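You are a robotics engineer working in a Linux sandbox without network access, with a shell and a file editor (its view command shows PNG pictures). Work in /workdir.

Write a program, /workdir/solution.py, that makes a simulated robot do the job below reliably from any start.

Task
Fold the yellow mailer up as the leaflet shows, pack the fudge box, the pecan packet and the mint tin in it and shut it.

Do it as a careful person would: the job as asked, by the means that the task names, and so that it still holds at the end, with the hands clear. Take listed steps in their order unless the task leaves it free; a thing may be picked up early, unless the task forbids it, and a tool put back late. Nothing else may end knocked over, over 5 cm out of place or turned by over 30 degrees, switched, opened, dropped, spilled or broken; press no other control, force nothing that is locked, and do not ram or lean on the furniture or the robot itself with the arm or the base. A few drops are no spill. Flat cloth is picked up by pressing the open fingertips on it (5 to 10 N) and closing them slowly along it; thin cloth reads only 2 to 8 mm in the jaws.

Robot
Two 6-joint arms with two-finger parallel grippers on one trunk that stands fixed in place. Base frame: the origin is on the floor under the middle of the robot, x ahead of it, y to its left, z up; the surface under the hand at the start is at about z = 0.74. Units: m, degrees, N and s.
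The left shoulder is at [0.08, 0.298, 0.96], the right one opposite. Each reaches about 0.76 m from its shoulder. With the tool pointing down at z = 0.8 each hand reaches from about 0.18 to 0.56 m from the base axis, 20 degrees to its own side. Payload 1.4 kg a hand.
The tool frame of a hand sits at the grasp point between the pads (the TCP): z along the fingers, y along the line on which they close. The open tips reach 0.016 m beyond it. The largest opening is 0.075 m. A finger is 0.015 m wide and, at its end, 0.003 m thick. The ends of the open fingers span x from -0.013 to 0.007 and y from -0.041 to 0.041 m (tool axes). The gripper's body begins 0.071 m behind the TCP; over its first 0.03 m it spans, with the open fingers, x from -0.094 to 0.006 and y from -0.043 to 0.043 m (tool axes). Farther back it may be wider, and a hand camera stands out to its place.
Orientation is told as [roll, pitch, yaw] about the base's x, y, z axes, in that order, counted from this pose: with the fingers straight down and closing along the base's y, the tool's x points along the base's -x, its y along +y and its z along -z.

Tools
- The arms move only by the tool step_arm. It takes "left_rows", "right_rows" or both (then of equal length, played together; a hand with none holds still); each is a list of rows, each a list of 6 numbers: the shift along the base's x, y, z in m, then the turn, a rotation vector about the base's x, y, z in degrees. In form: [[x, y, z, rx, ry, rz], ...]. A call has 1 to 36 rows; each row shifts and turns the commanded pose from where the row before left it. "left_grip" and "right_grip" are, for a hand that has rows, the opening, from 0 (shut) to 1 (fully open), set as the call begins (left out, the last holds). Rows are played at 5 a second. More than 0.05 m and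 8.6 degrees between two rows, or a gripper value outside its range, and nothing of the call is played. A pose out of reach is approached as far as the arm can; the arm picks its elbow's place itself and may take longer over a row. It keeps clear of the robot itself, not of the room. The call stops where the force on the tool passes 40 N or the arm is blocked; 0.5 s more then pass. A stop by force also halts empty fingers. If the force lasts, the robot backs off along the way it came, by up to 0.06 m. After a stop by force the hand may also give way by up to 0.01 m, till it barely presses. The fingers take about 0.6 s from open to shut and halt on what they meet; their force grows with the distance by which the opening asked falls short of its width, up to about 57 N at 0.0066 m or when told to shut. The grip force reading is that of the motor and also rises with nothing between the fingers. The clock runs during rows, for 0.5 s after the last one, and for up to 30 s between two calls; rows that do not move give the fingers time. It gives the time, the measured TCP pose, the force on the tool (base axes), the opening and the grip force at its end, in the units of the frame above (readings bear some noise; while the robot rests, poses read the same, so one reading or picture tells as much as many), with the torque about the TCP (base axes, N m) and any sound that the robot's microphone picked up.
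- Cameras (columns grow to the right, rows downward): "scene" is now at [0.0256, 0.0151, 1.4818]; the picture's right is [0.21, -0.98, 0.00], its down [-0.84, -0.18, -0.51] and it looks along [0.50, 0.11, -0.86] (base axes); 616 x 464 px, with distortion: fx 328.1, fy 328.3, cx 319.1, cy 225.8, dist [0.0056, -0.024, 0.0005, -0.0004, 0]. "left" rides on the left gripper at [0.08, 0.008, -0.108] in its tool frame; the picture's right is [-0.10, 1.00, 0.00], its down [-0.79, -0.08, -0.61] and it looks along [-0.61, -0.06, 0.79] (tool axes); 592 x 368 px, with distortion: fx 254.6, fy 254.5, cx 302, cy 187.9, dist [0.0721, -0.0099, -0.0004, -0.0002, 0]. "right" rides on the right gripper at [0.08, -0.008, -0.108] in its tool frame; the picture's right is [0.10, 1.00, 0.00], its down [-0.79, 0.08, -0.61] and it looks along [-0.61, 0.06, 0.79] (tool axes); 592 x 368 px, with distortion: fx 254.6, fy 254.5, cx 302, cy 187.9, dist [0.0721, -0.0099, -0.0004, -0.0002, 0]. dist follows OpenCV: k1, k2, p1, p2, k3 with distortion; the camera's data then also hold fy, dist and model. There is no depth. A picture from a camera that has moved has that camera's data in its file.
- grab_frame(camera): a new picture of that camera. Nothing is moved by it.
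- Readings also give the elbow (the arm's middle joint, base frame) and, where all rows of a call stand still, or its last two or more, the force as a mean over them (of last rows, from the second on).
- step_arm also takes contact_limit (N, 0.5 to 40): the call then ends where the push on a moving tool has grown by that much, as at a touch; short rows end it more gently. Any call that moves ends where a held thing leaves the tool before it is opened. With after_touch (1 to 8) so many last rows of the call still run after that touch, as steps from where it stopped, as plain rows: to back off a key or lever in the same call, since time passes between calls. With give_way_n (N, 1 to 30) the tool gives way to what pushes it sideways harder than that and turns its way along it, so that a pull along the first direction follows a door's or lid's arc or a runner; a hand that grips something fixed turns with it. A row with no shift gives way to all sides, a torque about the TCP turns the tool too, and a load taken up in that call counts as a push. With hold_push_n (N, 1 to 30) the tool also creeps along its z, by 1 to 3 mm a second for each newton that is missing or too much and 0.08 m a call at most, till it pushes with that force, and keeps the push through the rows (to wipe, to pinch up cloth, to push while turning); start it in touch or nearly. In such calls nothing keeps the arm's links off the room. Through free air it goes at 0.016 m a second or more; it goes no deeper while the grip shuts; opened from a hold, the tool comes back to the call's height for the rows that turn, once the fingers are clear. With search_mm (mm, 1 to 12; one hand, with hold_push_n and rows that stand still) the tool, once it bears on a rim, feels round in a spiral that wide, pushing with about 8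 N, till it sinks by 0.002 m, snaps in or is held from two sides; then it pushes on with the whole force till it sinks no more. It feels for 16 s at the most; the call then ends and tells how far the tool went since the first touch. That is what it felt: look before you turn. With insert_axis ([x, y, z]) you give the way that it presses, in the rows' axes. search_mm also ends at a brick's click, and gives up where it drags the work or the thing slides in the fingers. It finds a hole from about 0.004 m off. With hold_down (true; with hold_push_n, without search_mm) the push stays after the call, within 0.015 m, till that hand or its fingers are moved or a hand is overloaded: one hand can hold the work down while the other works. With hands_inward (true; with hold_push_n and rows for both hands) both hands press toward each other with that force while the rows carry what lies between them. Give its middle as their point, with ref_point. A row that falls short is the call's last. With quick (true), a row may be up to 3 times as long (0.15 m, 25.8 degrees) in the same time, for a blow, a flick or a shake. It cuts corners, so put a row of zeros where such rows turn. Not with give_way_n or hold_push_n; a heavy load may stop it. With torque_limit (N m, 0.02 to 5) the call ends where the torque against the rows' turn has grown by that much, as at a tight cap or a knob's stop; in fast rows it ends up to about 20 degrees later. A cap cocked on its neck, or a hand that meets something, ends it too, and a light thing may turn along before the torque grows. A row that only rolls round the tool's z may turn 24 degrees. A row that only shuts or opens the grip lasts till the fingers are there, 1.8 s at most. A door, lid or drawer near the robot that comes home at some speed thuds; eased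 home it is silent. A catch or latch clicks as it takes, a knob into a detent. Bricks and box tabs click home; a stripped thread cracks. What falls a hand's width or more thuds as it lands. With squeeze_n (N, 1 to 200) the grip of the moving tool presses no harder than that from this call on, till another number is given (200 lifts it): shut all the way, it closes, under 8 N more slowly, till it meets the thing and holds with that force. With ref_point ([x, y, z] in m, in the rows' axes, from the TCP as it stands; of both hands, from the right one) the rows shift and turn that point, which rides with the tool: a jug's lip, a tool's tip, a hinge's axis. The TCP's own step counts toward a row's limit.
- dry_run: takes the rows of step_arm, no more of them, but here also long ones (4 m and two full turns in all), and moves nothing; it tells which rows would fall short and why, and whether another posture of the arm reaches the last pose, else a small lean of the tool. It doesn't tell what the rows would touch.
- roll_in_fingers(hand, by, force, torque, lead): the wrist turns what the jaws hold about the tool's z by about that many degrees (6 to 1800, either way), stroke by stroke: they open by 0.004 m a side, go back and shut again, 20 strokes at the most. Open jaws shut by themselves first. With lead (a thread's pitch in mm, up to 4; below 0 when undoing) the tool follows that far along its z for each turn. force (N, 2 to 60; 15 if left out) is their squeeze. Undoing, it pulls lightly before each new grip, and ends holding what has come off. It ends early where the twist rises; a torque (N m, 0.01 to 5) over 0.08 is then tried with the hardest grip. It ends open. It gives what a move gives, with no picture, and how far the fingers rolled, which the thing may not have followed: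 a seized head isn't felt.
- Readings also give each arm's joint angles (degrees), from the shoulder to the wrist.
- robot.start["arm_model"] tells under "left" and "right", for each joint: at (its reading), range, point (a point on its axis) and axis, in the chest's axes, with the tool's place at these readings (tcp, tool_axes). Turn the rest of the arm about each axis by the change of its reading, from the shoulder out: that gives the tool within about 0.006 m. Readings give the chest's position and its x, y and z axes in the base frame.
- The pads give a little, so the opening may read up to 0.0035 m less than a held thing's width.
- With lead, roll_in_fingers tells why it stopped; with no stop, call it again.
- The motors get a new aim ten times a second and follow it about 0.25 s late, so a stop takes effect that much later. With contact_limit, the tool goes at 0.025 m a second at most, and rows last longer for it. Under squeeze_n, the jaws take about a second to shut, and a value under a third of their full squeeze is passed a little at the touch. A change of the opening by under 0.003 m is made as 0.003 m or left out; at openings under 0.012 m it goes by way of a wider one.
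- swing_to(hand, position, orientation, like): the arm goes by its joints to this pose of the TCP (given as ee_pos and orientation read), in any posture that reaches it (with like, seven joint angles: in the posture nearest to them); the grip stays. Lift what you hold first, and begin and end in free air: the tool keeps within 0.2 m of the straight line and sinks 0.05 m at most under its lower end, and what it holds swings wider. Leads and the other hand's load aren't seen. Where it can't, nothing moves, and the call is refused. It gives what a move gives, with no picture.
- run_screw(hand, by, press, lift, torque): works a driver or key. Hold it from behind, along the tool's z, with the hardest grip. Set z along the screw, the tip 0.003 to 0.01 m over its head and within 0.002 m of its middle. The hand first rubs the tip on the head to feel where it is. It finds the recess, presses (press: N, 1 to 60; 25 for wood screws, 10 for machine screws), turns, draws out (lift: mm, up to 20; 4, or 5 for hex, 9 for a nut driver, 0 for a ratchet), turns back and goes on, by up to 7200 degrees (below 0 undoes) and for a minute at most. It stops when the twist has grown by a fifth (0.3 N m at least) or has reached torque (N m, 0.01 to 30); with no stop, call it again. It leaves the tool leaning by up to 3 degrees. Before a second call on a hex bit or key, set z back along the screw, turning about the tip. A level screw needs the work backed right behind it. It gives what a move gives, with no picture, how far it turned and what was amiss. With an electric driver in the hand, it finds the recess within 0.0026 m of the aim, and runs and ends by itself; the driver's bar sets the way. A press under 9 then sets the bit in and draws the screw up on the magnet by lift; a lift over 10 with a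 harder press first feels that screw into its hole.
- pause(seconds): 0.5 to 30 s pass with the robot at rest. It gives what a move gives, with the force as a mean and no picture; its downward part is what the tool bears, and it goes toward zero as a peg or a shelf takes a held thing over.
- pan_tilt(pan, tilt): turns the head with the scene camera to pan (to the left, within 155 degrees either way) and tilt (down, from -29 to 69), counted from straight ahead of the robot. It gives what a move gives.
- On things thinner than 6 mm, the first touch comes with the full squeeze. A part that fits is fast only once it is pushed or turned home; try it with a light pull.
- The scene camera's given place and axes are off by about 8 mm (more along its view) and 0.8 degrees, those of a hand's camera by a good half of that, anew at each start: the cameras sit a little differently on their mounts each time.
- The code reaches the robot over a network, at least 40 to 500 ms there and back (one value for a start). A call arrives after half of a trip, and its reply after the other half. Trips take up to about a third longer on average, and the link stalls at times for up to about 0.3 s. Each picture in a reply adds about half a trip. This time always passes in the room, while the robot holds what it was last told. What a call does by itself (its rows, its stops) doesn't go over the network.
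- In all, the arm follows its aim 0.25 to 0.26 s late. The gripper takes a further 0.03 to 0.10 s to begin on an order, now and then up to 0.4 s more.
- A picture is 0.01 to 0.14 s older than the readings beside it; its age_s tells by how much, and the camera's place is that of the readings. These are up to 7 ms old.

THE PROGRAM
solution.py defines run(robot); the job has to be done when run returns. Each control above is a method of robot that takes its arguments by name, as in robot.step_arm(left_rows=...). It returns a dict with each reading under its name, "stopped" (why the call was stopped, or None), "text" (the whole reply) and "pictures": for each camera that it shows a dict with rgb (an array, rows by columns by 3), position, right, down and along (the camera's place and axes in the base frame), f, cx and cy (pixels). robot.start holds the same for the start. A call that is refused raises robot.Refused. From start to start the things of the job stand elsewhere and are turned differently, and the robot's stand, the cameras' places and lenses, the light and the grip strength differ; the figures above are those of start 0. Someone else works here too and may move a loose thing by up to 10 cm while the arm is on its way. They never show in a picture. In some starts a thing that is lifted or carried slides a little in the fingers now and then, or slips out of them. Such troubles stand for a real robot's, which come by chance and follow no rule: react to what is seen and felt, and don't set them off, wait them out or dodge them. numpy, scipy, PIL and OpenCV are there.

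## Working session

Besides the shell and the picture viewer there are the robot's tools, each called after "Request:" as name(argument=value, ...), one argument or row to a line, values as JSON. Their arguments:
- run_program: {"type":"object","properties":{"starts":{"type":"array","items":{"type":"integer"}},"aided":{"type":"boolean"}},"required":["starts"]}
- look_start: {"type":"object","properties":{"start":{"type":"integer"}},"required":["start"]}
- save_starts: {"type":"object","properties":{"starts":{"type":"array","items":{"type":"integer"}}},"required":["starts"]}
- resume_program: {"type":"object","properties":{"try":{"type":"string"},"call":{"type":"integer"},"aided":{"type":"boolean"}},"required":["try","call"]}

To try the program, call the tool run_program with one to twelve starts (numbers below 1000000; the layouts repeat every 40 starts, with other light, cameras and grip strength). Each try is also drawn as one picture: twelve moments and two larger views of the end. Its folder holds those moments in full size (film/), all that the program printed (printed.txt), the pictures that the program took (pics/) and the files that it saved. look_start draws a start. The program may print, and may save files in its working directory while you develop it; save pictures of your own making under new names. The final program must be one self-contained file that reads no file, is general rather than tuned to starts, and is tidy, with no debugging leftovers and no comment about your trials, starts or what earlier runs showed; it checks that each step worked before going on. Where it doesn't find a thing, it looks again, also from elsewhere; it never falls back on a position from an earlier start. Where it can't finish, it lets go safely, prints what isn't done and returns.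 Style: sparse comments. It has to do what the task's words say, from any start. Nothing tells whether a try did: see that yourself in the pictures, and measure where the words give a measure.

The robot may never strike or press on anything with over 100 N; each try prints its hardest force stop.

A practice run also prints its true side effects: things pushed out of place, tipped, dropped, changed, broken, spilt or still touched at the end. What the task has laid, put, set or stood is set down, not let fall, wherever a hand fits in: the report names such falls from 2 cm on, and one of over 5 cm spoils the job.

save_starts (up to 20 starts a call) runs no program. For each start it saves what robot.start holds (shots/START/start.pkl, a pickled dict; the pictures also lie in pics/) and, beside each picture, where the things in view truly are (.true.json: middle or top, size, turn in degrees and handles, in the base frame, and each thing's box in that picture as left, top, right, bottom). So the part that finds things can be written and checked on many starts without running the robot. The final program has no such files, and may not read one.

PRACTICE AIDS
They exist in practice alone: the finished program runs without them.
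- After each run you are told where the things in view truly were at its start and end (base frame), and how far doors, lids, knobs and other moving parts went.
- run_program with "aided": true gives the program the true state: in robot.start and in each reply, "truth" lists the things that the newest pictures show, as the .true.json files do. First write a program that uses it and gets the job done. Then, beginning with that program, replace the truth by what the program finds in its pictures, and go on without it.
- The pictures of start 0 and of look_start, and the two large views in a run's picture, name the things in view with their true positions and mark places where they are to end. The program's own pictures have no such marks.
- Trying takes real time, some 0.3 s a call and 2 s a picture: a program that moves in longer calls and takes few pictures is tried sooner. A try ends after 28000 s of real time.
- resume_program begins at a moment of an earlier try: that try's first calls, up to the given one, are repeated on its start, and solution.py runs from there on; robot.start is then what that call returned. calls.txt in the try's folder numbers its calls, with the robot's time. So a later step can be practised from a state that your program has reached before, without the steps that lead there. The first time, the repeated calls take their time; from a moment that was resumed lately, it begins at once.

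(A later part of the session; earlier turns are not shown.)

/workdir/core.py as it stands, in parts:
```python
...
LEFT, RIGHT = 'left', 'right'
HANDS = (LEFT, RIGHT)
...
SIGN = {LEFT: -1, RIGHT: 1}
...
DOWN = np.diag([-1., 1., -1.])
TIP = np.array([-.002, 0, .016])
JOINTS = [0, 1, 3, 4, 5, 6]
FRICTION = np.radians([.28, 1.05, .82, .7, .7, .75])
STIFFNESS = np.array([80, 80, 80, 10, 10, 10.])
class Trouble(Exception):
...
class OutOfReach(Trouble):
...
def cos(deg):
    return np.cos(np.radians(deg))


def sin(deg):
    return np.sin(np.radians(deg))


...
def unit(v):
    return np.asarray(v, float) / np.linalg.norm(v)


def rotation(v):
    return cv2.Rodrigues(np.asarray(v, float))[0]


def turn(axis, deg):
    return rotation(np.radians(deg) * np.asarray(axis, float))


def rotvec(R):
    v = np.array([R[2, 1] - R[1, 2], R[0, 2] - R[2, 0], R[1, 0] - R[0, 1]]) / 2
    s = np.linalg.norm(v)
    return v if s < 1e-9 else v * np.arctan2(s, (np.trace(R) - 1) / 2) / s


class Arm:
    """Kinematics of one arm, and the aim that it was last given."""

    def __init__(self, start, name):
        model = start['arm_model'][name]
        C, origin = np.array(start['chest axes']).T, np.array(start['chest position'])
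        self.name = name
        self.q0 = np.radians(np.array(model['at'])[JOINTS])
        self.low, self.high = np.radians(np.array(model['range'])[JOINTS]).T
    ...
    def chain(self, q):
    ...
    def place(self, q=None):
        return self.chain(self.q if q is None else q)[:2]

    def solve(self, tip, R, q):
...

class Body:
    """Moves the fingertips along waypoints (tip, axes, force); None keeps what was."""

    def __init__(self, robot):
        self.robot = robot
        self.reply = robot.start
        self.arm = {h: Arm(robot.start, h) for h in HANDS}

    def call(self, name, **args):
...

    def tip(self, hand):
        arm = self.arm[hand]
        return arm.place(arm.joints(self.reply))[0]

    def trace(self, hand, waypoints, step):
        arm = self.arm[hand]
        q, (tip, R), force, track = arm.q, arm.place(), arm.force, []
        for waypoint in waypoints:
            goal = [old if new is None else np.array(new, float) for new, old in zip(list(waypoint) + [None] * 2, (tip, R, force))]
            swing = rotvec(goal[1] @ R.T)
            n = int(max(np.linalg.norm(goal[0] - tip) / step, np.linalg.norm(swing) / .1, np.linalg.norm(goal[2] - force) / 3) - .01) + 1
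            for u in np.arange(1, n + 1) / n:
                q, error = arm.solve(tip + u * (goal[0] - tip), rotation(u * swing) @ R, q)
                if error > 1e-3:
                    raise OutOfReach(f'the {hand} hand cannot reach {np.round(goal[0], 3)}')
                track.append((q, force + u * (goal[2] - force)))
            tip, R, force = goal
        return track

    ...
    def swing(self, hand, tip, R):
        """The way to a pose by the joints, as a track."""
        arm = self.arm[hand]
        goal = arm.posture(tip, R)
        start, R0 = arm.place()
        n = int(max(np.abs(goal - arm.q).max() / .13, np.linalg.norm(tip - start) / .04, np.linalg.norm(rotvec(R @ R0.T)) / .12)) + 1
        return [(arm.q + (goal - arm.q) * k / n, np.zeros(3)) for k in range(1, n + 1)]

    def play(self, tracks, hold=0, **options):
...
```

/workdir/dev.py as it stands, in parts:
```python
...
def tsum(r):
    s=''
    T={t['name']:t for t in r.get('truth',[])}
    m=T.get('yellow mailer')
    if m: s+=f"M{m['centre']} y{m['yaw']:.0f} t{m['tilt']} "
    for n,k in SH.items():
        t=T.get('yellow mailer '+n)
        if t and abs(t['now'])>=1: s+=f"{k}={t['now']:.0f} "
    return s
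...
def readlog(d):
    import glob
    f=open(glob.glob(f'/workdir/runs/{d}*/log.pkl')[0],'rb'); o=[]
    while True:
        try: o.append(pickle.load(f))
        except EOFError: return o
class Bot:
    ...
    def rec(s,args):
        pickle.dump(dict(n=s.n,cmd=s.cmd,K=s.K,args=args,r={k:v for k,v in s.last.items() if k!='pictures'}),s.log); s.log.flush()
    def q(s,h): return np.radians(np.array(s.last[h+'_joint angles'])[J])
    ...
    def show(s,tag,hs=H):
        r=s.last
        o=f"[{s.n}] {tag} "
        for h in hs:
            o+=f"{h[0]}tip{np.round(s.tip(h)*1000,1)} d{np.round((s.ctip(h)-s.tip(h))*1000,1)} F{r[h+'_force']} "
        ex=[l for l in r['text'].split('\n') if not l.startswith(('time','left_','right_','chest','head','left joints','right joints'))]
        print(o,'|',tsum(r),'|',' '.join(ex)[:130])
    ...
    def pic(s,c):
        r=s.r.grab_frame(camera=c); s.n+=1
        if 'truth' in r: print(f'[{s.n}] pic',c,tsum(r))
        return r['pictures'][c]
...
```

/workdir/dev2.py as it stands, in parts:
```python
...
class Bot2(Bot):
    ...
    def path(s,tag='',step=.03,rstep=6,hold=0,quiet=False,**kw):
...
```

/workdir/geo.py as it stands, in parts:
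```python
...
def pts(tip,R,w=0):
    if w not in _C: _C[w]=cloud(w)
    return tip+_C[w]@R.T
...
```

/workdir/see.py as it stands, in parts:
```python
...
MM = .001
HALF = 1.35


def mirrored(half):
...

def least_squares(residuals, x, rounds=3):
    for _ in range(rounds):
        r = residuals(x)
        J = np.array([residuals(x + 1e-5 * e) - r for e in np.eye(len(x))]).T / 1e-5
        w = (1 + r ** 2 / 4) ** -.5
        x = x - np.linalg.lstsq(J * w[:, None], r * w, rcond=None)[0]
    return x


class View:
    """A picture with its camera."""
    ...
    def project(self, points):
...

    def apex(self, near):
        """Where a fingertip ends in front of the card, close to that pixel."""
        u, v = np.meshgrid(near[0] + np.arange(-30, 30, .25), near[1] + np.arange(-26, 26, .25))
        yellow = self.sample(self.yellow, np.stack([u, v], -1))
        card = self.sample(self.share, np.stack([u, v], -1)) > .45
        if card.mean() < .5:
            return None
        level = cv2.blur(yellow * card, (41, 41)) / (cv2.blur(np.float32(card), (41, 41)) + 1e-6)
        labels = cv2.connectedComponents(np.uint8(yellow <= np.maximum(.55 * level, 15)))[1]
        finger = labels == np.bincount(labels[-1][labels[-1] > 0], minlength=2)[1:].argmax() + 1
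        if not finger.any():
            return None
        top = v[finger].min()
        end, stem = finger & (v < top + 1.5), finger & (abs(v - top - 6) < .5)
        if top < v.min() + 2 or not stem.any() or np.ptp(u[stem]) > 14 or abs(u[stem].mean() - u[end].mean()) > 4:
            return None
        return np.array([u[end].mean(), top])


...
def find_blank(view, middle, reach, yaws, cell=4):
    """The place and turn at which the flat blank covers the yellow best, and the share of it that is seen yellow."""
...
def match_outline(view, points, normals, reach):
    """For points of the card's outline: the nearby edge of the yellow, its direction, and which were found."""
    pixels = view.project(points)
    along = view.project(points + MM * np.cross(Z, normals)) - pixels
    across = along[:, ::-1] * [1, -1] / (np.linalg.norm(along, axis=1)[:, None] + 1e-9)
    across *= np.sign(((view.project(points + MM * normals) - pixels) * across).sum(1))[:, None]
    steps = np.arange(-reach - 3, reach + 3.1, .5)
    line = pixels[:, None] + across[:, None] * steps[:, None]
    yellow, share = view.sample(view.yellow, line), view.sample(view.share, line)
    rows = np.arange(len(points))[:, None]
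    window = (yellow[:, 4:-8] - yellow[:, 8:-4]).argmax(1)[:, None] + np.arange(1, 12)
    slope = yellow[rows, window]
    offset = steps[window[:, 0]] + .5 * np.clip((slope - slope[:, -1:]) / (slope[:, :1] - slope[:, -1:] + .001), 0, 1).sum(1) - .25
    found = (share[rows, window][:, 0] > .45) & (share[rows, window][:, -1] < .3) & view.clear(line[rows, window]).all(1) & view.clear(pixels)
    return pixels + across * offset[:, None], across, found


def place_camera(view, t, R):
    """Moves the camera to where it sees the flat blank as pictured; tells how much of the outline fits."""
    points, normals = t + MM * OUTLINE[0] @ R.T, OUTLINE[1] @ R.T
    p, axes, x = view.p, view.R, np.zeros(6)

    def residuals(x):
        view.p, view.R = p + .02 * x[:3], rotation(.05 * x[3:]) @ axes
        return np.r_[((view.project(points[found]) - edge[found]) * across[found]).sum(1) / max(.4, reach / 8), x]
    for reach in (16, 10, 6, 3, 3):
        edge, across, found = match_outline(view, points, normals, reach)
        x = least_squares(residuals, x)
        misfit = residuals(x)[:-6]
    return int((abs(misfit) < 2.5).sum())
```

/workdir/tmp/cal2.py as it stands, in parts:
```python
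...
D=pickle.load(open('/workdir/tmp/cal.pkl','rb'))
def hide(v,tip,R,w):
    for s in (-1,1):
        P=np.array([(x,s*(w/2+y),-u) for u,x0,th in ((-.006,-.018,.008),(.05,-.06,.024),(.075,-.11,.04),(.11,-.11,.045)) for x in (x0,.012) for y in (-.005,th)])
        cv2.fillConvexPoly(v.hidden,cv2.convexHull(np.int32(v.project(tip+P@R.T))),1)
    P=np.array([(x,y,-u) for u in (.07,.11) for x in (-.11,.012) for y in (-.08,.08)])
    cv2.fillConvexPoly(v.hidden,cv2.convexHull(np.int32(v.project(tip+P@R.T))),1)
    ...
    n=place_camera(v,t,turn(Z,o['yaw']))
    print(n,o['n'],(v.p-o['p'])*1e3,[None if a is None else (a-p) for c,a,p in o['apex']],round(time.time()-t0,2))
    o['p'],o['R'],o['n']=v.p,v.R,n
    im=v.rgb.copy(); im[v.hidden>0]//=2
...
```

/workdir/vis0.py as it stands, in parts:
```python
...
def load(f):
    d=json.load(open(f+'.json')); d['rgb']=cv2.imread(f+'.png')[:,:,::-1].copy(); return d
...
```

View /workdir/tmp/m.png

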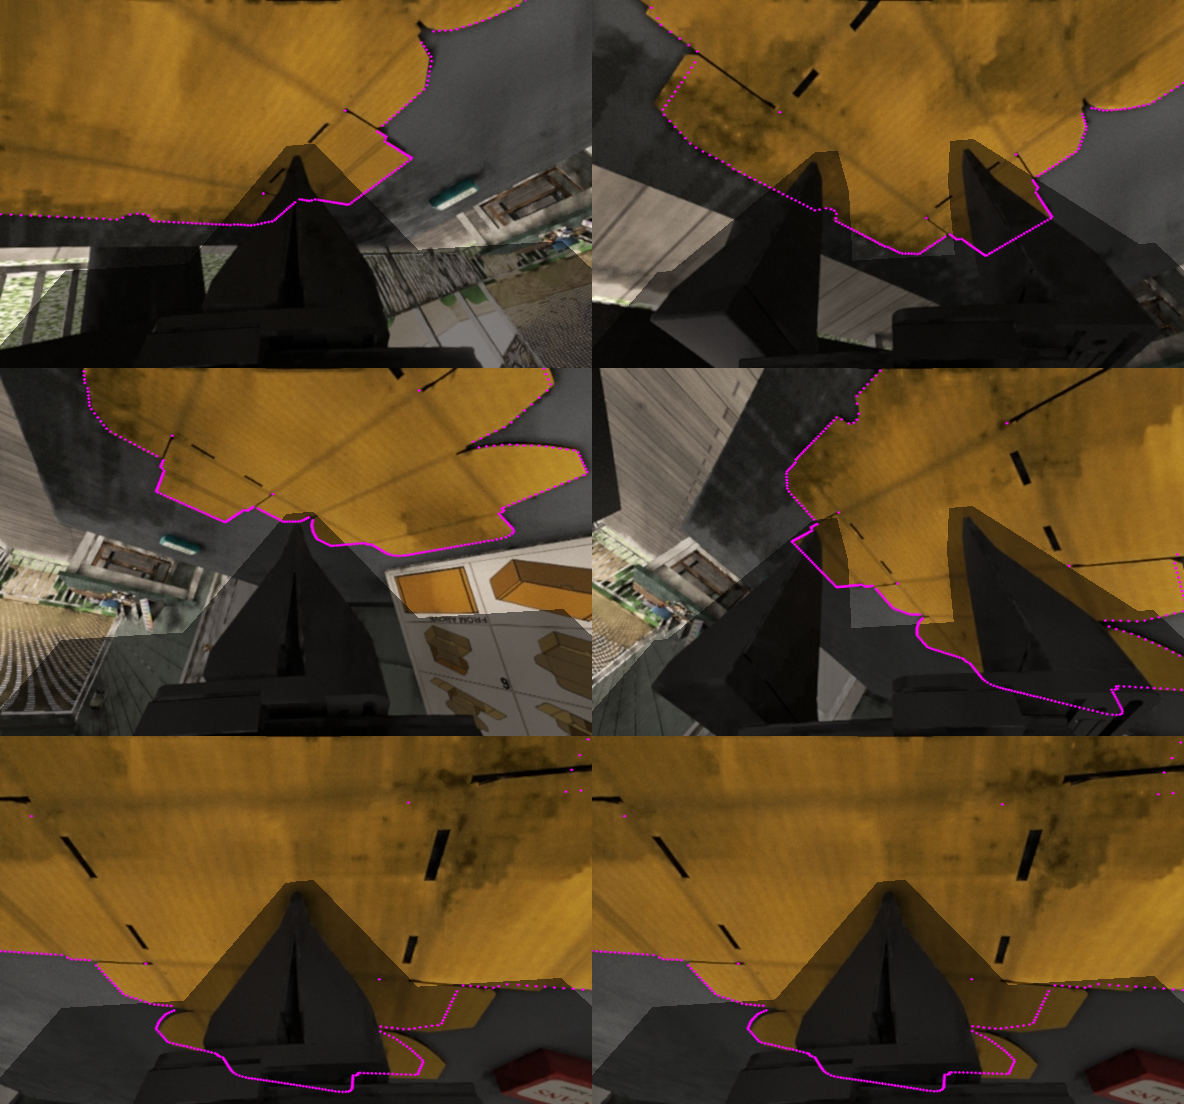

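```bash
cd /workdir && python3 - <<'E'
s=open('see.py').read()
s=s.replace('''    def apex(self, near):''','''    def hide_hand(self, tip, R, width, margin=8):
        mask = np.zeros_like(self.hidden)
        parts = [[(x, y, -up) for up in (.078, .11) for x in (-.105, .006) for y in (-.055, .055)]]
        for s in (-1, 1):
            parts.append([point for up, back, thick in FINGER for point in ((.005, s * width / 2, -up), (.005, s * (width / 2 + thick), -up), (-back, s * width / 2, -up))])
        for part in parts:
            cv2.fillConvexPoly(mask, cv2.convexHull(np.int32(self.project(tip + np.array(part) @ R.T))), 1)
        self.hidden |= cv2.dilate(mask, np.ones((2 * margin + 1,) * 2))

    def apex(self, near):''')
s=s.replace("HALF = 1.35\n","HALF = 1.35\nFINGER = (0, .01, .002), (.05, .052, .02), (.075, .105, .035), (.095, .105, .04)\n")
s=s.replace("""    across = along[:, ::-1] * [1, -1] / (np.linalg.norm(along, axis=1)[:, None] + 1e-9)
""","""    scale = np.linalg.norm(along, axis=1) + 1e-9
    across = along[:, ::-1] * [1, -1] / scale[:, None]
""")
s=s.replace("return pixels + across * offset[:, None], across, found","return pixels + across * offset[:, None], across * np.sqrt(np.minimum(scale, 1))[:, None], found")
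s=s.replace("""def least_squares(residuals, x, rounds=3):""","""def least_squares(residuals, x, rounds=3):""")
s=s.replace("max(.4, reach / 8), x]","max(.5, reach / 4), x]").replace("for reach in (16, 10, 6, 3, 3):","for reach in (20, 20, 12, 8, 4, 3):")
open('see.py','w').write(s)
s=open('tmp/cal2.py').read()
s=s.replace("    hide(v,tip,R,w)\n","    v.hide_hand(tip,R,w)\n")
s=s.replace("    print(n,o['n'],(v.p-o['p'])*1e3,[None if a is None else (a-p) for c,a,p in o['apex']],round(time.time()-t0,2))\n","    print(n,round(np.linalg.norm(v.p-o['p'])*1e3,1),end=' | ')\n")
s=s.replace("o['p'],o['R'],o['n']=v.p,v.R,n","o['p'],o['R'],o['n']=v.p,v.R,n; o['K']=(v.K,v.dist)")
open('tmp/cal2.py','w').write(s)
E
python3 tmp/cal2.py
cat > tmp/cal3.py <<'E'
import sys; sys.path.insert(0,'/workdir')
from dbg import *
from see import View,least_squares
np.set_printoptions(precision=1,suppress=True,linewidth=200)
D=pickle.load(open('/workdir/tmp/cal2.pkl','rb'))
def grav(A,q):
    tip,R,ax,lev=A.chain(q); com=tip+R@[-.035,0,-.13]
    return (lev+np.cross(ax,com-tip))@(-Z)*10
np.set_printoptions(precision=1,suppress=True,linewidth=200)
for r in D:
  for h in HANDS:
    O=[o for o in D[r] if o['h']==h]
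    if not O: continue
    A=O[0]['A']; V=View.__new__(View); V.K,V.dist=O[0]['K']
    for o in O: o['nom']=A.place(o['q'])
    def res(x):
        out=[x/5]
        for o in O:
            t0,R0=o['nom']; V.p=R0.T@(o['p0']-t0)+x*1e-3; V.R=R0.T@o['R0']
            for c,a,p in o['apex']:
                if a is not None: out.append((V.project(c)-a)/.5)
        return np.concatenate(out)
    x=least_squares(res,np.zeros(3),6); print(r,h,'mount',x,'res',np.median(abs(res(x)[3:]))*.5)
    A.low=A.low-1;A.high=A.high+1
    for o in O:
        t0,R0=o['nom']; cp=R0.T@(o['p0']-t0)+x*1e-3; cR=R0.T@o['R0']; Rt=o['R']@cR.T; tt=o['p']-Rt@cp; o['tt'],o['Rt']=tt,Rt
        o['dq']=np.degrees(A.solve(tt,Rt,o['q'])[0]-o['q']); o['g']=grav(A,o['q'])
        if len(sys.argv)>1: print(np.degrees(o['q']).round().astype(int),'dtip',(tt-t0)*1e3,'dq',o['dq'],'z',round(tt[2]*1e3-740,1),o['g'][3:])
pickle.dump(D,open('/workdir/tmp/cal3.pkl','wb'))
E
python3 tmp/cal3.py 1
```

```text
022_start0 (array([0.4, 0.1, 0.7]), 272, np.float32(0.9465123)) [0.4 0.1 0.7] -89.0 0.2294330596923828
112 2.1 | 109 4.9 | 119 1.5 | 141 0.5 | 226 2.0 | 138 0.7 | 189 0.9 | 184 0.2 | 242 0.9 | 164 2.1 | 96 3.0 | 64 4.3 | 57 4.9 | 60 2.9 | 022_start3 (array([0.4, 0. , 0.7]), 280, np.float32(0.95249206)) [ 0.4 -0.   0.7] -82.0 0.23695993423461914
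168 1.0 | 267 0.9 | 260 2.0 | 157 1.9 | 213 1.8 | 188 1.0 | 243 0.6 | 103 2.7 | 220 0.2 | 191 0.3 | 225 0.6 | 94 1.3 | 70 2.3 | 69 3.3 | 022_start23 (array([ 0.4, -0. ,  0.7]), 264, np.float32(0.9448863)) [0.4 0.  0.7] -94.0 0.23793292045593262
162 0.7 | 237 0.8 | 265 0.7 | 158 3.5 | 191 1.2 | 170 1.9 | 238 0.7 | 120 2.1 | 215 0.8 | 197 1.3 | 240 0.8 | 79 3.4 | 68 2.8 | 69 2.3 | 022_start13 (array([ 0.4, -0. ,  0.7]), 284, np.float32(0.9721718)) [ 0.4 -0.   0.7] -77.0 0.21583819389343262
194 0.6 | 245 0.7 | 270 0.3 | 156 4.2 | 188 1.3 | 188 1.0 | 206 0.6 | 133 2.9 | 216 0.6 | 204 2.9 | 254 2.5 | 78 2.9 | 64 2.8 | 64 3.0 | 022_start0 left mount [-10.9   0.9  13.8] res 0.2816042358224564
[  25   34  101   36   64 -109] dtip [2.6 6.6 0.9] dq [-0.8  0.2 -0.9  1.4  0.4  0.4] z 62.6 [0.2 0.2 0. ]
[ 28  18 119  33  84 -98] dtip [-0.2  6.7  4.2] dq [-0.8 -1.1  0.4  0.6  0.2  0.5] z 83.2 [ 0.2 -0.   0. ]
[ 22  21 112  16  71 -87] dtip [0.3 5.2 1.2] dq [-0.7 -0.  -0.8  1.7 -0.2  0.3] z 120.7 [0.6 0.1 0. ]
[ 20  13 134  -7  85 -85] dtip [-2.6  4.1  1.9] dq [-0.6 -1.   0.2  1.1 -0.5  0.6] z 105.2 [ 0.8 -0.   0. ]
[ 11  18 114  27  62 -27] dtip [-3.4  4.3  2.2] dq [-0.6 -0.5 -0.   1.4 -0.2  0.1] z 113.6 [ 0.4  0.2 -0. ]
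[ 14  28 107  45  60 -19] dtip [-2.   5.5  3.2] dq [-0.7 -1.   0.7  0.5  0.5  0.8] z 83.5 [-0.1  0.2 -0. ]
[18 34 97 48 88 -9] dtip [-3.6  2.   3.3] dq [-0.2 -1.3  1.3 -0.3  0.2  1.5] z 69.9 [-0.1  0.  -0. ]
[ 37  10 127  29  89  13] dtip [-4.1  2.  -0.2] dq [ 0.3 -1.   1.3 -0.4  0.6  1.6] z 83.9 [ 0.2  0.  -0. ]
[ 32  23 101  56  88  25] dtip [-4.6  0.4  0.5] dq [ 0.5 -1.5  1.9 -0.9  0.7  1.9] z 120.5 [-0.1  0.  -0. ]
[51 36 79 59 95 40] dtip [-6.   4.4  0.4] dq [ 0.2 -2.   3.2 -1.4  0.1  1.1] z 126.5 [ 0.1  0.  -0. ]
[ 34  20 132   2  63  64] dtip [-3.6  4.8 -0.3] dq [-0.1 -1.3  2.  -1.   0.5  0.7] z 75.2 [ 0.5  0.3 -0. ]
[ 21  40 102  32  83  22] dtip [-3.7 -0.6  1.7] dq [ 0.5 -1.8  2.6 -1.9  1.1  2.9] z 10.6 [ 0.1  0.1 -0. ]
[ 21  41 102  31  83  21] dtip [-3.   3.9  2.7] dq [-0.6 -1.7  2.5 -1.5 -0.1  0.8] z 4.8 [ 0.1  0.1 -0. ]
[ 21  41 103  30  83  22] dtip [-1.3  1.6  1.7] dq [-0.3 -1.5  2.4 -2.1 -0.1  1.1] z 3.1 [ 0.1  0.1 -0. ]
022_start3 left mount [-2.5 -1.2  3. ] res 0.24790371886510343
[ 22  21 113  16  71 -88] dtip [-2.2  1.3 10.1] dq [-0.3 -2.6  2.5 -2.3 -0.7  0.8] z 128.1 [0.6 0.1 0. ]
[ 21  13 133  -6  85 -84] dtip [-3.6  0.8 11. ] dq [-0.8 -3.1  2.6 -2.  -2.   0.2] z 118.4 [ 0.8 -0.   0. ]
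[ 11  18 114  27  62 -27] dtip [-3.2  0.3  7.6] dq [-0.2 -3.2  3.2 -2.6 -0.4  0.9] z 119.6 [ 0.4  0.2 -0. ]
[ 58  38  80  49  99 -23] dtip [-9.1 -2.9  1.1] dq [ 1.  -2.6  4.1 -3.4 -0.   2. ] z 109.1 [ 0.2 -0.1  0. ]
[ 13  29 107  45  60 -18] dtip [-1.6  1.6  5.2] dq [-0.4 -3.5  3.6 -3.1 -0.1  1.1] z 85.9 [-0.1  0.2 -0. ]
[18 34 97 49 87 -9] dtip [-1.6 -1.6  4.1] dq [ 0.  -3.3  3.9 -3.5 -0.3  1.5] z 73.4 [-0.1  0.  -0. ]
[ 37  10 127  29  89  13] dtip [-5.2 -4.4  5.4] dq [ 1.1 -3.   2.4 -1.8  0.2  2.4] z 89.4 [ 0.2  0.  -0. ]
[21 44 93 15 41 18] dtip [-4.9  7.6  8. ] dq [-0.8 -2.6  3.2 -1.1 -0.9 -0.9] z 95.8 [ 0.4  0.4 -0.1]
[ 32  23 100  56  88  26] dtip [-3.2 -5.1  2.4] dq [ 0.8 -2.8  3.  -2.9  0.1  2.4] z 122.4 [-0.1  0.  -0. ]
[37 35 95 19 89 26] dtip [-4.7  2.1  5.8] dq [-0.3 -2.9  4.4 -3.8 -1.2  0.4] z 90.3 [ 0.6  0.  -0. ]
[50 36 79 59 94 40] dtip [-6.5 -5.6 -0.9] dq [ 1.1 -2.4  4.  -3.8  0.2  2.2] z 123.9 [ 0.1  0.  -0. ]
[33 51 81 41 84 34] dtip [-1.1 -1.7  2.5] dq [ 0.2 -2.7  4.6 -4.6  0.   1.5] z 16.2 [ 0.1  0.1 -0. ]
[33 52 82 39 84 34] dtip [-0.6 -1.6  2.5] dq [ 0.1 -2.6  4.6 -4.7 -0.1  1.4] z 4.3 [ 0.1  0.1 -0. ]
[33 52 82 39 84 34] dtip [ 0.6 -0.8  2.1] dq [-0.2 -2.9  5.2 -5.5 -0.6  0.7] z 2.7 [ 0.1  0.1 -0. ]
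022_start23 left mount [ 0.6  5.  10.4] res 0.2321452251713083
[ 22  20 113  15  71 -88] dtip [0.6 0.2 9.4] dq [ 1.3 -2.2  1.9 -2.1  3.3 -0.7] z 126.8 [0.6 0.1 0. ]
[ 21  13 133  -7  86 -84] dtip [-3.6 -0.1 15. ] dq [ 1.4 -3.2  2.  -0.8  2.8 -1. ] z 119.7 [ 0.8 -0.   0. ]
[ 11  17 114  28  62 -27] dtip [-2.5  0.4  2.9] dq [ 1.3 -3.   3.2 -2.8  2.7 -0.7] z 116.0 [ 0.4  0.2 -0. ]
[ 58  39  80  50  99 -23] dtip [-3.  -3.2  5.3] dq [ 1.8 -1.5  2.  -1.9  3.1 -0.5] z 112.6 [ 0.2 -0.1  0. ]
[ 13  28 107  45  60 -18] dtip [-1.9  2.6 -0.5] dq [ 1.1 -3.1  3.5 -3.4  2.8 -0.3] z 80.5 [-0.1  0.2 -0. ]
[18 34 97 48 88 -9] dtip [-1.  -0.4  3.5] dq [ 1.5 -3.1  3.8 -3.5  2.6  0.1] z 70.0 [-0.1  0.  -0. ]
[ 37  10 127  29  89  13] dtip [-1.1 -2.8  2.5] dq [ 2.5 -2.2  2.2 -2.4  3.4  0.7] z 87.7 [ 0.2  0.  -0. ]
[21 44 93 15 41 18] dtip [-4.5  0.8 -1.9] dq [ 0.8 -2.3  3.7 -3.2  2.3 -1.8] z 85.3 [ 0.4  0.4 -0.1]
[ 32  23 101  56  88  26] dtip [-1.1 -3.2 -0.4] dq [ 2.1 -2.5  3.  -3.4  2.9  0.7] z 120.3 [-0.1  0.  -0. ]
[37 35 96 18 88 26] dtip [-1.7  0.9  3.2] dq [ 0.9 -2.2  3.7 -4.   2.  -1.6] z 87.5 [ 0.6  0.  -0. ]
[50 36 79 59 95 40] dtip [-2.7 -4.9 -2.4] dq [ 2.1 -1.9  3.5 -4.   3.3  0.3] z 121.8 [ 0.1  0.  -0. ]
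[31 54 75 44 84 32] dtip [ 1.5 -0.3 -1.5] dq [ 1.1 -2.7  5.1 -5.7  2.8 -0.8] z 9.9 [ 0.1  0.1 -0. ]
[31 55 75 42 84 32] dtip [ 1.4 -1.1 -0.8] dq [ 1.2 -2.7  5.1 -5.7  2.9 -0.5] z 3.2 [ 0.1  0.1 -0. ]
[31 55 75 42 84 32] dtip [ 1.2 -2.8  0.3] dq [ 1.3 -2.8  5.  -5.6  2.8 -0.3] z 3.3 [ 0.1  0.1 -0. ]
022_start13 left mount [-4.1  0.5  5.2] res 0.20698143849989492
[ 22  21 112  16  71 -88] dtip [-1.3  7.2 -1.6] dq [-0.8  0.3 -1.1  2.3  0.1  2.2] z 117.1 [0.6 0.1 0. ]
[ 20  13 132  -6  85 -84] dtip [-3.   5.  -1.6] dq [-0.8 -0.3 -0.6  2.2 -0.7  1.8] z 106.7 [ 0.8 -0.   0. ]
[ 11  17 115  28  62 -27] dtip [-4.8  2.5  1.2] dq [-0.3 -0.3 -0.1  1.4  0.4  2.5] z 116.0 [ 0.4  0.2 -0. ]
[ 58  39  80  50  99 -23] dtip [-2.3  7.5  1.6] dq [-0.4  0.2 -0.8  2.4  0.2  2.2] z 109.9 [ 0.2 -0.1  0. ]
[ 14  29 106  46  60 -18] dtip [-3.5  3.1  4.1] dq [-0.4 -0.7  0.2  1.1  0.5  2.7] z 88.6 [-0.1  0.2 -0. ]
[18 33 98 48 88 -9] dtip [-4.3  2.8  4.7] dq [-0.4 -0.7  0.1  1.3  0.4  2.9] z 72.5 [-0.1  0.  -0. ]
[ 37  10 127  29  89  13] dtip [-3.3  3.   1.8] dq [-0.2 -0.3 -0.2  1.6  0.5  3. ] z 85.5 [ 0.2  0.  -0. ]
[21 45 93 14 41 18] dtip [-3.   6.6  0.1] dq [-0.7 -0.5  0.6  1.6  0.3  1.8] z 85.0 [ 0.4  0.4 -0.1]
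[ 32  22 101  57  88  26] dtip [-3.1  0.9  2.5] dq [ 0.2 -0.3 -0.1  1.1  0.7  3.4] z 127.9 [-0.1  0.  -0. ]
[37 35 95 19 89 26] dtip [-1.5  6.3 -3.4] dq [-0.6 -0.1  0.5  0.6  0.2  2.1] z 81.1 [ 0.6  0.  -0. ]
[50 35 80 59 94 40] dtip [-1.8  2.8 -1.3] dq [ 0.   0.2 -0.1  1.1  0.7  3. ] z 124.5 [ 0.1  0.  -0. ]
[34 57 69 46 84 34] dtip [ 0.8  7.  -2.8] dq [-0.5 -0.9  2.2 -1.4  1.   2.1] z 9.5 [ 0.1  0.1 -0. ]
[34 58 69 45 84 34] dtip [ 1.3  7.3 -1.9] dq [-0.7 -0.8  1.9 -1.1  0.6  1.8] z 1.6 [ 0.1  0.1 -0. ]
[34 58 69 45 84 34] dtip [ 1.5  6.3 -0.6] dq [-0.7 -0.9  1.9 -1.1  0.3  1.8] z 1.6 [ 0.1  0.1 -0. ]
```

```bash
cd /workdir && cat > tmp/cal4.py <<'E'
import sys; sys.path.insert(0,'/workdir')
from dbg import *
np.set_printoptions(precision=2,suppress=True,linewidth=200)
D=pickle.load(open('/workdir/tmp/cal3.pkl','rb'))
runs=[(r,h) for r in D for h in HANDS if any(o['h']==h for o in D[r])]
W=np.array([1e3]*3+[57.3/.4]*3)
def jac(o):
    tip,R,ax,lev=o['A'].chain(o['q']); return np.hstack([lev,ax]).T*np.radians(1),tip,R
def rigid(tip,R,c): # 6 columns: mm shift, deg turn about c, in axes R
    return np.hstack([np.vstack([R*1e-3,0*R]),np.vstack([np.cross(R.T,tip-c).T,R])*np.radians(1)])
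def fit(name,per,shared):
    rows=[];y=[];npar=None
    for i,k in enumerate(runs):
        for o in D[k[0]]:
            if o['h']!=k[1]: continue
            J,tip,R=jac(o); e=np.r_[o['tt']-tip,rotvec(o['Rt']@R.T)]
            Pm=[J*2,rigid(tip,R,tip)*[.7,.7,.7,.4,.4,.4],rigid(tip,np.eye(3),np.r_[o['M'],.74])*[.5,.5,.2,.01,.01,.3]]+[f(o,J,tip,R) for f in per]; Pm=np.hstack(Pm); n=Pm.shape[1]
            S=np.hstack([np.zeros((6,0))]+[f(o,J,tip,R) for f in shared])
            row=np.zeros((6,n*len(runs))); row[:,i*n:i*n+n]=Pm; rows.append(np.hstack([S,row])*W[:,None]); y.append(e*W)
    A=np.vstack(rows);Y=np.concatenate(y); x=np.linalg.solve(A.T@A+np.eye(A.shape[1]),A.T@Y)
    H=A@np.linalg.solve(A.T@A+np.eye(A.shape[1]),A.T); r=Y-A@x
    loo=np.array([np.linalg.solve(np.eye(6)-H[i:i+6,i:i+6],r[i:i+6]) for i in range(0,len(r),6)])
    print(name,'loo',np.sqrt((loo**2).mean(0))*[1,1,1,.4,.4,.4],x[:S.shape[1]])
g=lambda o,J,t,R:J*o['g']
sg=lambda o,J,t,R:J*np.tanh(o['g']/.05)
dr=lambda o,J,t,R:J*o['A'].drag
gain=lambda o,J,t,R:J*(o['q']-np.radians([25,30,100,35,80,0]))
base=lambda o,J,t,R:rigid(t,np.eye(3),o['A'].points[0])*[2,2,2,.4,.4,.4]
fit('none',[],[]);fit('g',[],[g]);fit('g sg',[],[g,sg]);fit('g dr',[],[g,dr]);fit('g gain',[],[g,gain]);fit('g pergain',[gain],[g]);fit('g perbase',[base],[g]);fit('g perg',[lambda *a:.5*g(*a)],[g]);fit('all',[base,gain],[g,sg,gain,base])
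E
python3 tmp/cal4.py
```

```text
none loo [2.11 2.06 2.63 0.4  0.42 0.43] []
g loo [2.16 1.95 2.02 0.45 0.5  0.44] [ 0.    0.5   0.04  0.03  1.52 -0.26]
g sg loo [1.92 2.06 1.98 0.5  0.48 0.41] [ 0.    0.52  0.01  0.23  0.    0.02  0.   -1.6   0.74 -0.04  0.45 -0.11]
g dr loo [1.95 2.05 1.95 0.5  0.45 0.46] [ 0.    0.52  0.01  0.09 -0.15 -0.1   0.06 -1.61  0.76  0.7  -0.23  0.07]
g gain loo [2.06 2.06 1.94 0.44 0.51 0.44] [ 0.    0.27  0.16  0.17  2.33  0.21  0.6   0.34 -0.23 -0.01  0.74  0.1 ]
g pergain loo [2.12 2.05 1.79 0.45 0.53 0.49] [0.   0.31 0.12 0.21 1.84 0.24]
g perbase loo [1.53 1.7  1.64 0.34 0.38 0.34] [ 0.    0.24 -0.13  0.41  1.16  0.17]
g perg loo [2.2  2.   1.93 0.45 0.52 0.45] [ 0.    0.43  0.05 -0.02  1.44 -0.22]
all loo [1.47 1.77 1.77 0.34 0.33 0.38] [ 0.    0.12 -0.13  1.08  0.08  0.03  0.   -0.05  0.07 -0.13  0.18 -0.24 -0.21  0.15  0.14  0.27 -0.3  -0.16 -2.    1.05  0.01  1.33 -2.12 -0.02]
```

```bash
cd /workdir && cat >> tmp/cal4.py <<'E'
print()
def dh(mm,deg,js=range(6)):
    def f(o,J,t,R):
        A=o['A']; Rr,tt,out=np.eye(3),np.zeros(3),[]
        for j,(axis,point,angle) in enumerate(zip(A.axes,A.points,o['q']-A.q0)):
            c=Rr@point+tt
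            if j in js: out.append(rigid(t,Rr,c)*([mm]*3+[deg]*3))
            Rr=Rr@rotation(axis*angle); tt=c-Rr@point
        return np.hstack(out)
    return f
for mm,deg in ((2,.2),(2,.8),(5,.05),(5,.4),(.1,.8),(10,1)): fit(f'base {mm} {deg}',[dh(mm,deg,[0])],[g])
for mm,deg in ((1,.1),(2,.1),(1,.3),(3,.5),(.1,.5)): fit(f'all {mm} {deg}',[dh(mm,deg),dh(3,.3,[0])],[g])
fit('nog',[dh(1,.2),dh(4,.4,[0])],[])
E
python3 tmp/cal4.py | tail -12
```

```text
base 2 0.2 loo [1.68 1.77 1.53 0.35 0.4  0.36] [ 0.    0.27 -0.04  0.27  1.05  0.01]
base 2 0.8 loo [1.48 1.66 1.75 0.34 0.36 0.34] [ 0.    0.22 -0.17  0.48  1.33  0.21]
base 5 0.05 loo [1.98 1.98 1.7  0.39 0.43 0.43] [ 0.    0.24  0.24 -0.02  0.87 -0.38]
base 5 0.4 loo [1.55 1.73 1.61 0.34 0.37 0.34] [ 0.    0.19 -0.09  0.41  0.98  0.11]
base 0.1 0.8 loo [1.61 1.7  1.93 0.36 0.39 0.34] [ 0.    0.32 -0.24  0.45  1.78  0.38]
base 10 1 loo [1.49 1.68 1.74 0.35 0.36 0.34] [ 0.    0.17 -0.14  0.51  1.15  0.12]
all 1 0.1 loo [1.63 1.67 1.56 0.35 0.37 0.37] [ 0.    0.15 -0.07  0.25  0.75  0.08]
all 2 0.1 loo [1.73 1.66 1.6  0.36 0.37 0.37] [ 0.    0.08 -0.07  0.19  0.46  0.05]
all 1 0.3 loo [1.52 1.66 1.58 0.37 0.35 0.35] [ 0.    0.15 -0.04  0.23  0.71  0.18]
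all 3 0.5 loo [1.6  1.62 1.65 0.39 0.34 0.33] [ 0.    0.05 -0.01  0.16  0.29  0.2 ]
all 0.1 0.5 loo [1.42 1.73 1.63 0.39 0.33 0.34] [ 0.    0.21 -0.07  0.34  0.92  0.19]
nog loo [1.5  1.71 1.57 0.35 0.35 0.35] []
```

```bash
cd /workdir && mkdir -p old && cp core.py steps.py dbg.py see.py old/ && python3 - <<'E'
s=open('core.py').read()
a=s.index('class Arm:'); b=s.index('class Body:')
new='''class Chain:
    """An arm's kinematics; error holds its joints' offsets and the shift and turn of its shoulder."""

    def __init__(self, start, name, error=np.zeros(12)):
        model = start['arm_model'][name]
        chest = np.array(start['chest axes']).T
        C, shoulder = rotation(error[9:]) @ chest, np.array(model['point'][0])
        origin = start['chest position'] + chest @ shoulder + error[6:9]
        self.q0 = np.radians(np.array(model['at'])[JOINTS]) - error[:6]
        self.low, self.high = np.radians(np.array(model['range'])[JOINTS]).T
        self.points = (np.array(model['point'])[JOINTS] - shoulder) @ C.T + origin
        self.axes = [unit(C @ a) for a in np.array(model['axis'])[JOINTS]]
        self.R0 = Rotation.from_matrix(C @ np.array(model['tool_axes']).T).as_matrix()
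        self.tip0 = C @ (model['tcp'] - shoulder) + origin + self.R0 @ TIP

    def forward(self, q):
        R, t, axes, points = np.eye(3), np.zeros(3), [], []
        for axis, point, angle in zip(self.axes, self.points, q - self.q0):
            axes.append(R @ axis)
            points.append(R @ point + t)
            R = R @ rotation(axis * angle)
            t = points[-1] - R @ point
        tip = R @ self.tip0 + t
        return tip, R @ self.R0, np.array(axes), np.cross(axes, tip - points)

    def solve(self, tip, R, q, slack=0.):
        for _ in range(50):
            p, Rq, axes, levers = self.forward(q)
            error = np.r_[tip - p, .2 * rotvec(R @ Rq.T)]
            if error @ error < 1e-10:
                break
            J = np.hstack([levers, .2 * axes])
            dq = np.linalg.solve(J @ J.T + 1e-5 * np.eye(6), J @ error)
            q = np.clip(q + dq * min(1, .4 / np.abs(dq).max()), self.low - slack, self.high + slack)
        return q, np.linalg.norm(error)


class Arm:
    """One arm as its motors read and as it really stands, and the aim that it was last given."""

    def __init__(self, start, name):
        self.name = name
        self.read = self.real = Chain(start, name)
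        self.command = self.pose(start)
        self.q, self.drag, self.force = self.joints(start), np.zeros(6), np.zeros(3)

    def pose(self, reply):
        R = Rotation.from_euler('xyz', reply[self.name + '_orientation'], degrees=True).as_matrix() @ DOWN
        return np.array(reply[self.name + '_ee_pos']), R

    def joints(self, reply):
        p, R = self.pose(reply)
        return self.read.solve(p + R @ TIP, R, np.radians(np.array(reply[self.name + '_joint angles'])[JOINTS]), .1)[0]

    def place(self, q=None):
        return self.real.forward(self.q if q is None else q)[:2]

    def posture(self, tip, R):
        for seed in (self.q, np.radians([0, 40, 80, 40, 90, 0]), np.radians([0, 40, 60, 40, 90 + 40 * SIGN[self.name], 0])):
            q, error = self.real.solve(tip, R, seed)
            if error < 5e-4:
                return q
        raise OutOfReach(f'the {self.name} hand cannot reach {np.round(tip, 3)}')

    def aim(self, q, drag, force):
        """The TCP command that holds posture q against the joints' friction and pushes with this force."""
        q = q + FRICTION * drag + self.real.forward(q)[3] @ force / STIFFNESS
        tip, R = self.read.forward(np.clip(q, self.read.low + .002, self.read.high - .002))[:2]
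        return tip - R @ TIP, R


'''
s=s[:a]+new+s[b:]
s=s.replace("q, error = arm.solve(tip + u","q, error = arm.real.solve(tip + u")
s=s.replace("""    def tip(self, hand):
        arm = self.arm[hand]
        return arm.place(arm.joints(self.reply))[0]
""","""    def felt(self, hand):
        arm = self.arm[hand]
        return arm.place(arm.joints(self.reply))

    def tip(self, hand):
        return self.felt(hand)[0]
""")
open('core.py','w').write(s)
E
cat > sight.py <<'E'
from see import *


def hand_axes(back, camera):
    """Tool axes from the direction fingertip to wrist and the side on which the camera is to be."""
    z = -unit(back)
    x = unit(camera - z * (z @ camera))
    return np.array([x, np.cross(z, x), z]).T


def slope(elevation, azimuth):
    return np.array([cos(elevation) * cos(azimuth), cos(elevation) * sin(azimuth), sin(elevation)])


class Sight(Body):
    """Keeps the mailer's frame (t, R), and fits the arms and cameras to pictures of the flat blank."""

    def __init__(self, robot):
        super().__init__(robot)
        self.start = {key: robot.start[key] for key in ('arm_model', 'chest axes', 'chest position')}
        self.error = {h: np.zeros(18) for h in HANDS}
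        self.shots, self.layings, self.scene_error = [], [], (np.zeros(3), np.eye(3))

    def mount(self, hand, error):
        """A hand camera's place and axes, seen from the fingertips."""
        s = -SIGN[hand]
        along = unit([-.609, -.06 * s, .791])
        right = unit(np.cross([-.787, -.078 * s, -.612], along))
        return [.08, .0078 * s, -.1083] - TIP + error[12:15], rotation(error[15:]) @ np.array([right, np.cross(along, right), along]).T

    def look(self, camera):
        view = View(self.call('grab_frame', camera=camera)['pictures'][camera])
        if camera == 'scene':
            view.p, view.R = view.p + self.scene_error[0], self.scene_error[1] @ view.R
            return view
        arm = self.arm[camera]
        place, axes = self.mount(camera, np.zeros(18))
        view.q = arm.read.solve(view.p - view.R @ axes.T @ place, view.R @ axes.T, arm.joints(self.reply), .1)[0]
        view.tip, view.tool = arm.place(view.q)
        place, axes = self.mount(camera, self.error[camera])
        view.p, view.R = view.tip + view.tool @ place, view.tool @ axes
        return view

    def away(self, *hands):
        self.play({h: self.swing(h, np.array([.25, -SIGN[h] * .45, 1.]), turn(Y, -20) @ DOWN) for h in hands or HANDS})

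    def vantage(self, hand, target, back, camera, distance):
        """A pose from which the hand's camera sees the target past the fingertips."""
        R = hand_axes(back, camera)
        tip = target - distance * R @ unit([-.082, 0, .124])
        return tip, R

    def shoot(self, hand):
        view, width = self.look(hand), self.reply[hand + '_grip_width']
        corners = [np.array([.0065, s * (width / 2 + .001), 0]) for s in ((-1, 1) if width > .01 else (0,))]
        tips = [(corner, view.apex(view.project(view.tip + view.tool @ corner))) for corner in corners]
        view.hide_hand(view.tip, view.tool, width)
        t, yaw, _ = find_blank(view, self.t, 48, self.yaw() + np.arange(-8, 9, 2))
        R = turn(Z, yaw)
        if place_camera(view, t, R) < 80:
            return False
        self.shots.append(dict(hand=hand, q=view.q, laying=len(self.layings) - 1, p=R.T @ (view.p - t), R=R.T @ view.R,
                               lens=(view.K, view.dist), tips=[tip for tip in tips if tip[1] is not None]))
        self.adjust()
        return True

    def yaw(self):
        return np.degrees(np.arctan2(self.R[1, 0], self.R[0, 0]))

    def adjust(self):
        spread = np.r_[[.035] * 6, [.003] * 3, [.009] * 3, [.007] * 3, [.008] * 3]
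        lens = View.__new__(View)

        def unpack(x):
            errors = dict(zip(HANDS, x[:36].reshape(2, 18) * spread))
            return errors, [(t + [.02 * a, .02 * b, 0], turn(Z, yaw + 3 * c)) for (t, yaw), (a, b, c) in zip(self.layings, x[36:].reshape(-1, 3))]

        def residuals(x):
            errors, layings = unpack(x)
            chains, parts = {h: Chain(self.start, h, errors[h][:12]) for h in HANDS}, [x / 1.5]
            for shot in self.shots:
                tip, tool = chains[shot['hand']].forward(shot['q'])[:2]
                t, R = layings[shot['laying']]
                (lens.p, lens.R), (lens.K, lens.dist) = self.mount(shot['hand'], errors[shot['hand']]), shot['lens']
                seen = R @ shot['R'] @ lens.R.T
                parts += [(t + R @ shot['p'] - seen @ lens.p - tip) / .002, rotvec(seen @ tool.T) / .008]
                parts += [(lens.project(corner) - pixel) / .7 for corner, pixel in shot['tips']]
            return np.concatenate(parts)
        self.error, layings = unpack(least_squares(residuals, np.zeros(36 + 3 * len(self.layings)), 5))
        self.t, self.R = layings[-1]
        for h in HANDS:
            self.arm[h].real = Chain(self.start, h, self.error[h][:12])

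    def survey(self, poses):
        """Finds the flat blank from above, then fits both arms and all cameras to it."""
        self.away()
        scene = self.look('scene')
        self.t, yaw, share = find_blank(scene, (.42, 0), 320, range(0, 360, 4))
        if share < .7:
            raise Trouble('the flat mailer is not in sight')
        self.R = turn(Z, yaw)
        self.layings.append((self.t, yaw))
        for hand in HANDS:
            s = -SIGN[hand]
            for elevation, azimuth, camera, distance in poses:
                for pull in (0, .04, .08, .12):
                    target = self.t + self.R @ [0, .02, 0] + pull * unit((self.arm[hand].real.points[0] - self.t) * [1, 1, 0])
                    try:
                        self.play({hand: self.swing(hand, *self.vantage(hand, target, slope(elevation, s * azimuth), slope(0, s * camera), distance))}, 3, **{hand + '_grip': 1})
                    except OutOfReach:
                        continue
                    self.shoot(hand)
                    break
            self.away(hand)
        place_camera(scene, self.t, self.R)
        self.scene_error = scene.p - scene.told[0], scene.R @ scene.told[1].T
E
cat > dbg.py <<'E'
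import sys,pickle,glob,os
from core import *
from dev import tsum
np.set_printoptions(precision=4,suppress=True,linewidth=200)
def readlog(d):
    f=open(sorted(glob.glob(f'/workdir/runs/{d}*/log.pkl'))[0],'rb'); o=[]
    while True:
        try: o.append(pickle.load(f))
        except EOFError: return o
class Dbg:
    def dinit(s,resume=None):
        s.n=0; s.log=open('log.pkl','wb'); s.fake=type(s.robot).__name__=='Fake'
        if resume:
            L=readlog(resume[0]); last=[e for e in L if e['n']<=resume[1]][-1]
            pickle.dump(last,s.log)
            s.__dict__.update(last['d']); s.n=resume[1]
            if s.fake:
                for h in HANDS: s.robot.c[h]=list(s.arm[h].command); s.robot.q[h]=s.arm[h].q
    def dump(s,name='state',a=None):
        d={k:v for k,v in s.__dict__.items() if k not in('robot','log','n','fake')}; d['reply']={k:v for k,v in s.reply.items() if k!='pictures'}
        pickle.dump(dict(n=s.n,name=name,args=a,d=d),s.log); s.log.flush()
    def call(s,name,**a):
        T={t['name']:t for t in s.reply.get('truth',[])}
        if name!='grab_frame' and s.n: s.dump() if False else None
        r=super().call(name,**a); s.n+=1
        s.dump(name,a)
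        if name=='grab_frame' and not s.fake:
            p=r['pictures'][a['camera']]; pickle.dump(p,open(f"p{s.n:03d}_{a['camera']}.pkl",'wb'))
        ex=' '.join(l for l in r['text'].split('\n') if not l.startswith(('time','left_','right_','chest','head','left joints','right joints')))
        if ex.strip() and name!='grab_frame': print(f'  <{s.n}>',ex[:200])
        return r
    def say(s,tag,*hs):
        o=f'[{s.n}] {tag} '
        for h in hs:
            t=s.tip(h); e=s.arm[h].place()[0]-t; F=np.array(s.reply[h+'_force'])
            if hasattr(s,'R'): t,e,F=s.R.T@(t-s.t),s.R.T@e,s.R.T@F
            o+=f'{h[0]}{np.round(t*1e3).astype(int)} e{np.round(e*1e3).astype(int)} F{np.round(F).astype(int)} '.replace('  ',' ').replace('  ',' ').replace('[ ','[')
        print(o,'|',tsum(s.reply)); s.dump()
    def truthframe(s):
        for t in s.reply.get('truth',[]):
            if t['name']=='yellow mailer': s.t=np.array([*t['centre'][:2],.74]); s.R=turn(Z,t['yaw'])
E
python3 - <<'E'
import sys,pickle; sys.path.insert(0,'/workdir')
from sight import *
import geo
np.set_printoptions(precision=3,suppress=True)
class Rb: start=pickle.load(open('/workdir/shots/0/start.pkl','rb'))
b=Sight(Rb)
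for h in HANDS:
    p,R=b.arm[h].pose(Rb.start); v=View(Rb.start['pictures'][h]); pl,ax=b.mount(h,np.zeros(18))
    print(R.T@(v.p-p)-TIP-pl,np.degrees(rotvec(R.T@v.R@ax.T)))
for t in ([.38,.0,.74],[.54,-.06,.74],[.36,-.25,.74],[.29,.03,.74]):
  print(t)
  for el,az,c,d in ((85,90,180,.1),(85,90,90,.1),(55,90,180,.11),(55,135,230,.11),(75,150,120,.1),(60,110,60,.1),(40,80,170,.14),(80,120,240,.1)):
    tip,R=b.vantage(LEFT,np.array(t),slope(el,az),slope(0,c),d)
    try: print('  ',el,az,c,tip,np.degrees(b.arm[LEFT].posture(tip,R)).round(),geo.pts(tip,R,.075)[:,2].min().round(3))
    except OutOfReach: print('  ',el,az,c,'no')
print(np.degrees(b.arm[LEFT].read.low),np.degrees(b.arm[LEFT].read.high))
E
```

```text
[-0.     0.001  0.   ] [-0.031  0.04  -0.034]
[-0.    -0.001  0.   ] [-0.057  0.04   0.117]
[0.38, 0.0, 0.74]
   85 90 180 [0.325 0.007 0.823] [42. 36. 90. 51. 86. 42.] 0.82
   85 90 90 [0.38  0.062 0.818] [ 40.  36.  89.  51.  86. -50.] 0.818
   55 90 180 [0.319 0.053 0.815] [ 25.  23. 122.  18.  59.  30.] 0.792
   55 135 230 [ 0.303 -0.008  0.818] [ 46.  12. 141.  -8.  91.  95.] 0.794
   75 150 120 [0.336 0.058 0.808] [ 45.  24. 112.  29.  94. -16.] 0.802
   60 110 60 [0.398 0.081 0.796] [ 30.  21. 126.   9.  71. -90.] 0.779
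   40 80 170 [0.319 0.102 0.815] [ 12.  30. 119.  28.  40.   3.] 0.784
   80 120 240 [ 0.345 -0.035  0.827] [ 43.  31.  98.  41.  87. 103.] 0.82
[0.54, -0.06, 0.74]
   85 90 180 no
   85 90 90 no
   55 90 180 [ 0.479 -0.007  0.815] [24. 57. 63. 45. 58. 28.] 0.792
   55 135 230 [ 0.463 -0.068  0.818] [36. 40. 97.  9. 85. 87.] 0.794
   75 150 120 [ 0.496 -0.002  0.808] [ 37.  61.  49.  56.  92. -24.] 0.802
   60 110 60 [0.558 0.021 0.796] [ 27.  53.  71.  34.  70. -93.] 0.779
   40 80 170 [0.479 0.042 0.815] [15. 62. 59. 53. 40.  7.] 0.784
   80 120 240 no
[0.36, -0.25, 0.74]
   85 90 180 no
   85 90 90 no
   55 90 180 [ 0.299 -0.197  0.815] [54. 49. 80. 22. 70. 60.] 0.792
   55 135 230 [ 0.283 -0.258  0.818] [ 69.  49.  80.  18. 103. 114.] 0.794
   75 150 120 no
   60 110 60 [ 0.378 -0.169  0.796] [ 58.  50.  77.  24.  84. -65.] 0.779
   40 80 170 [ 0.299 -0.148  0.815] [46. 44. 99.  2. 52. 49.] 0.784
   80 120 240 no
[0.29, 0.03, 0.74]
   85 90 180 [0.235 0.037 0.823] [ 49.  19. 115.  41.  87.  49.] 0.82
   85 90 90 [0.29  0.092 0.818] [ 45.  20. 116.  41.  86. -44.] 0.818
   55 90 180 [0.229 0.083 0.815] [ 28.   6. 146.  10.  60.  33.] 0.792
   55 135 230 [0.213 0.022 0.818] [ 58.  -3. 159.  -9.  98. 105.] 0.794
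   75 150 120 [0.246 0.088 0.808] [ 54.   9. 133.  24.  96.  -8.] 0.802
   60 110 60 [0.308 0.111 0.796] [ 35.   4. 149.   2.  73. -85.] 0.779
   40 80 170 [0.229 0.132 0.815] [  9.  17. 142.  22.  40.  -1.] 0.784
   80 120 240 [ 0.255 -0.005  0.827] [ 50.  15. 122.  33.  88. 110.] 0.82
[-148.  -88.    2.  -88.    2. -118.] [173. 118. 175.  88. 178. 118.]
```

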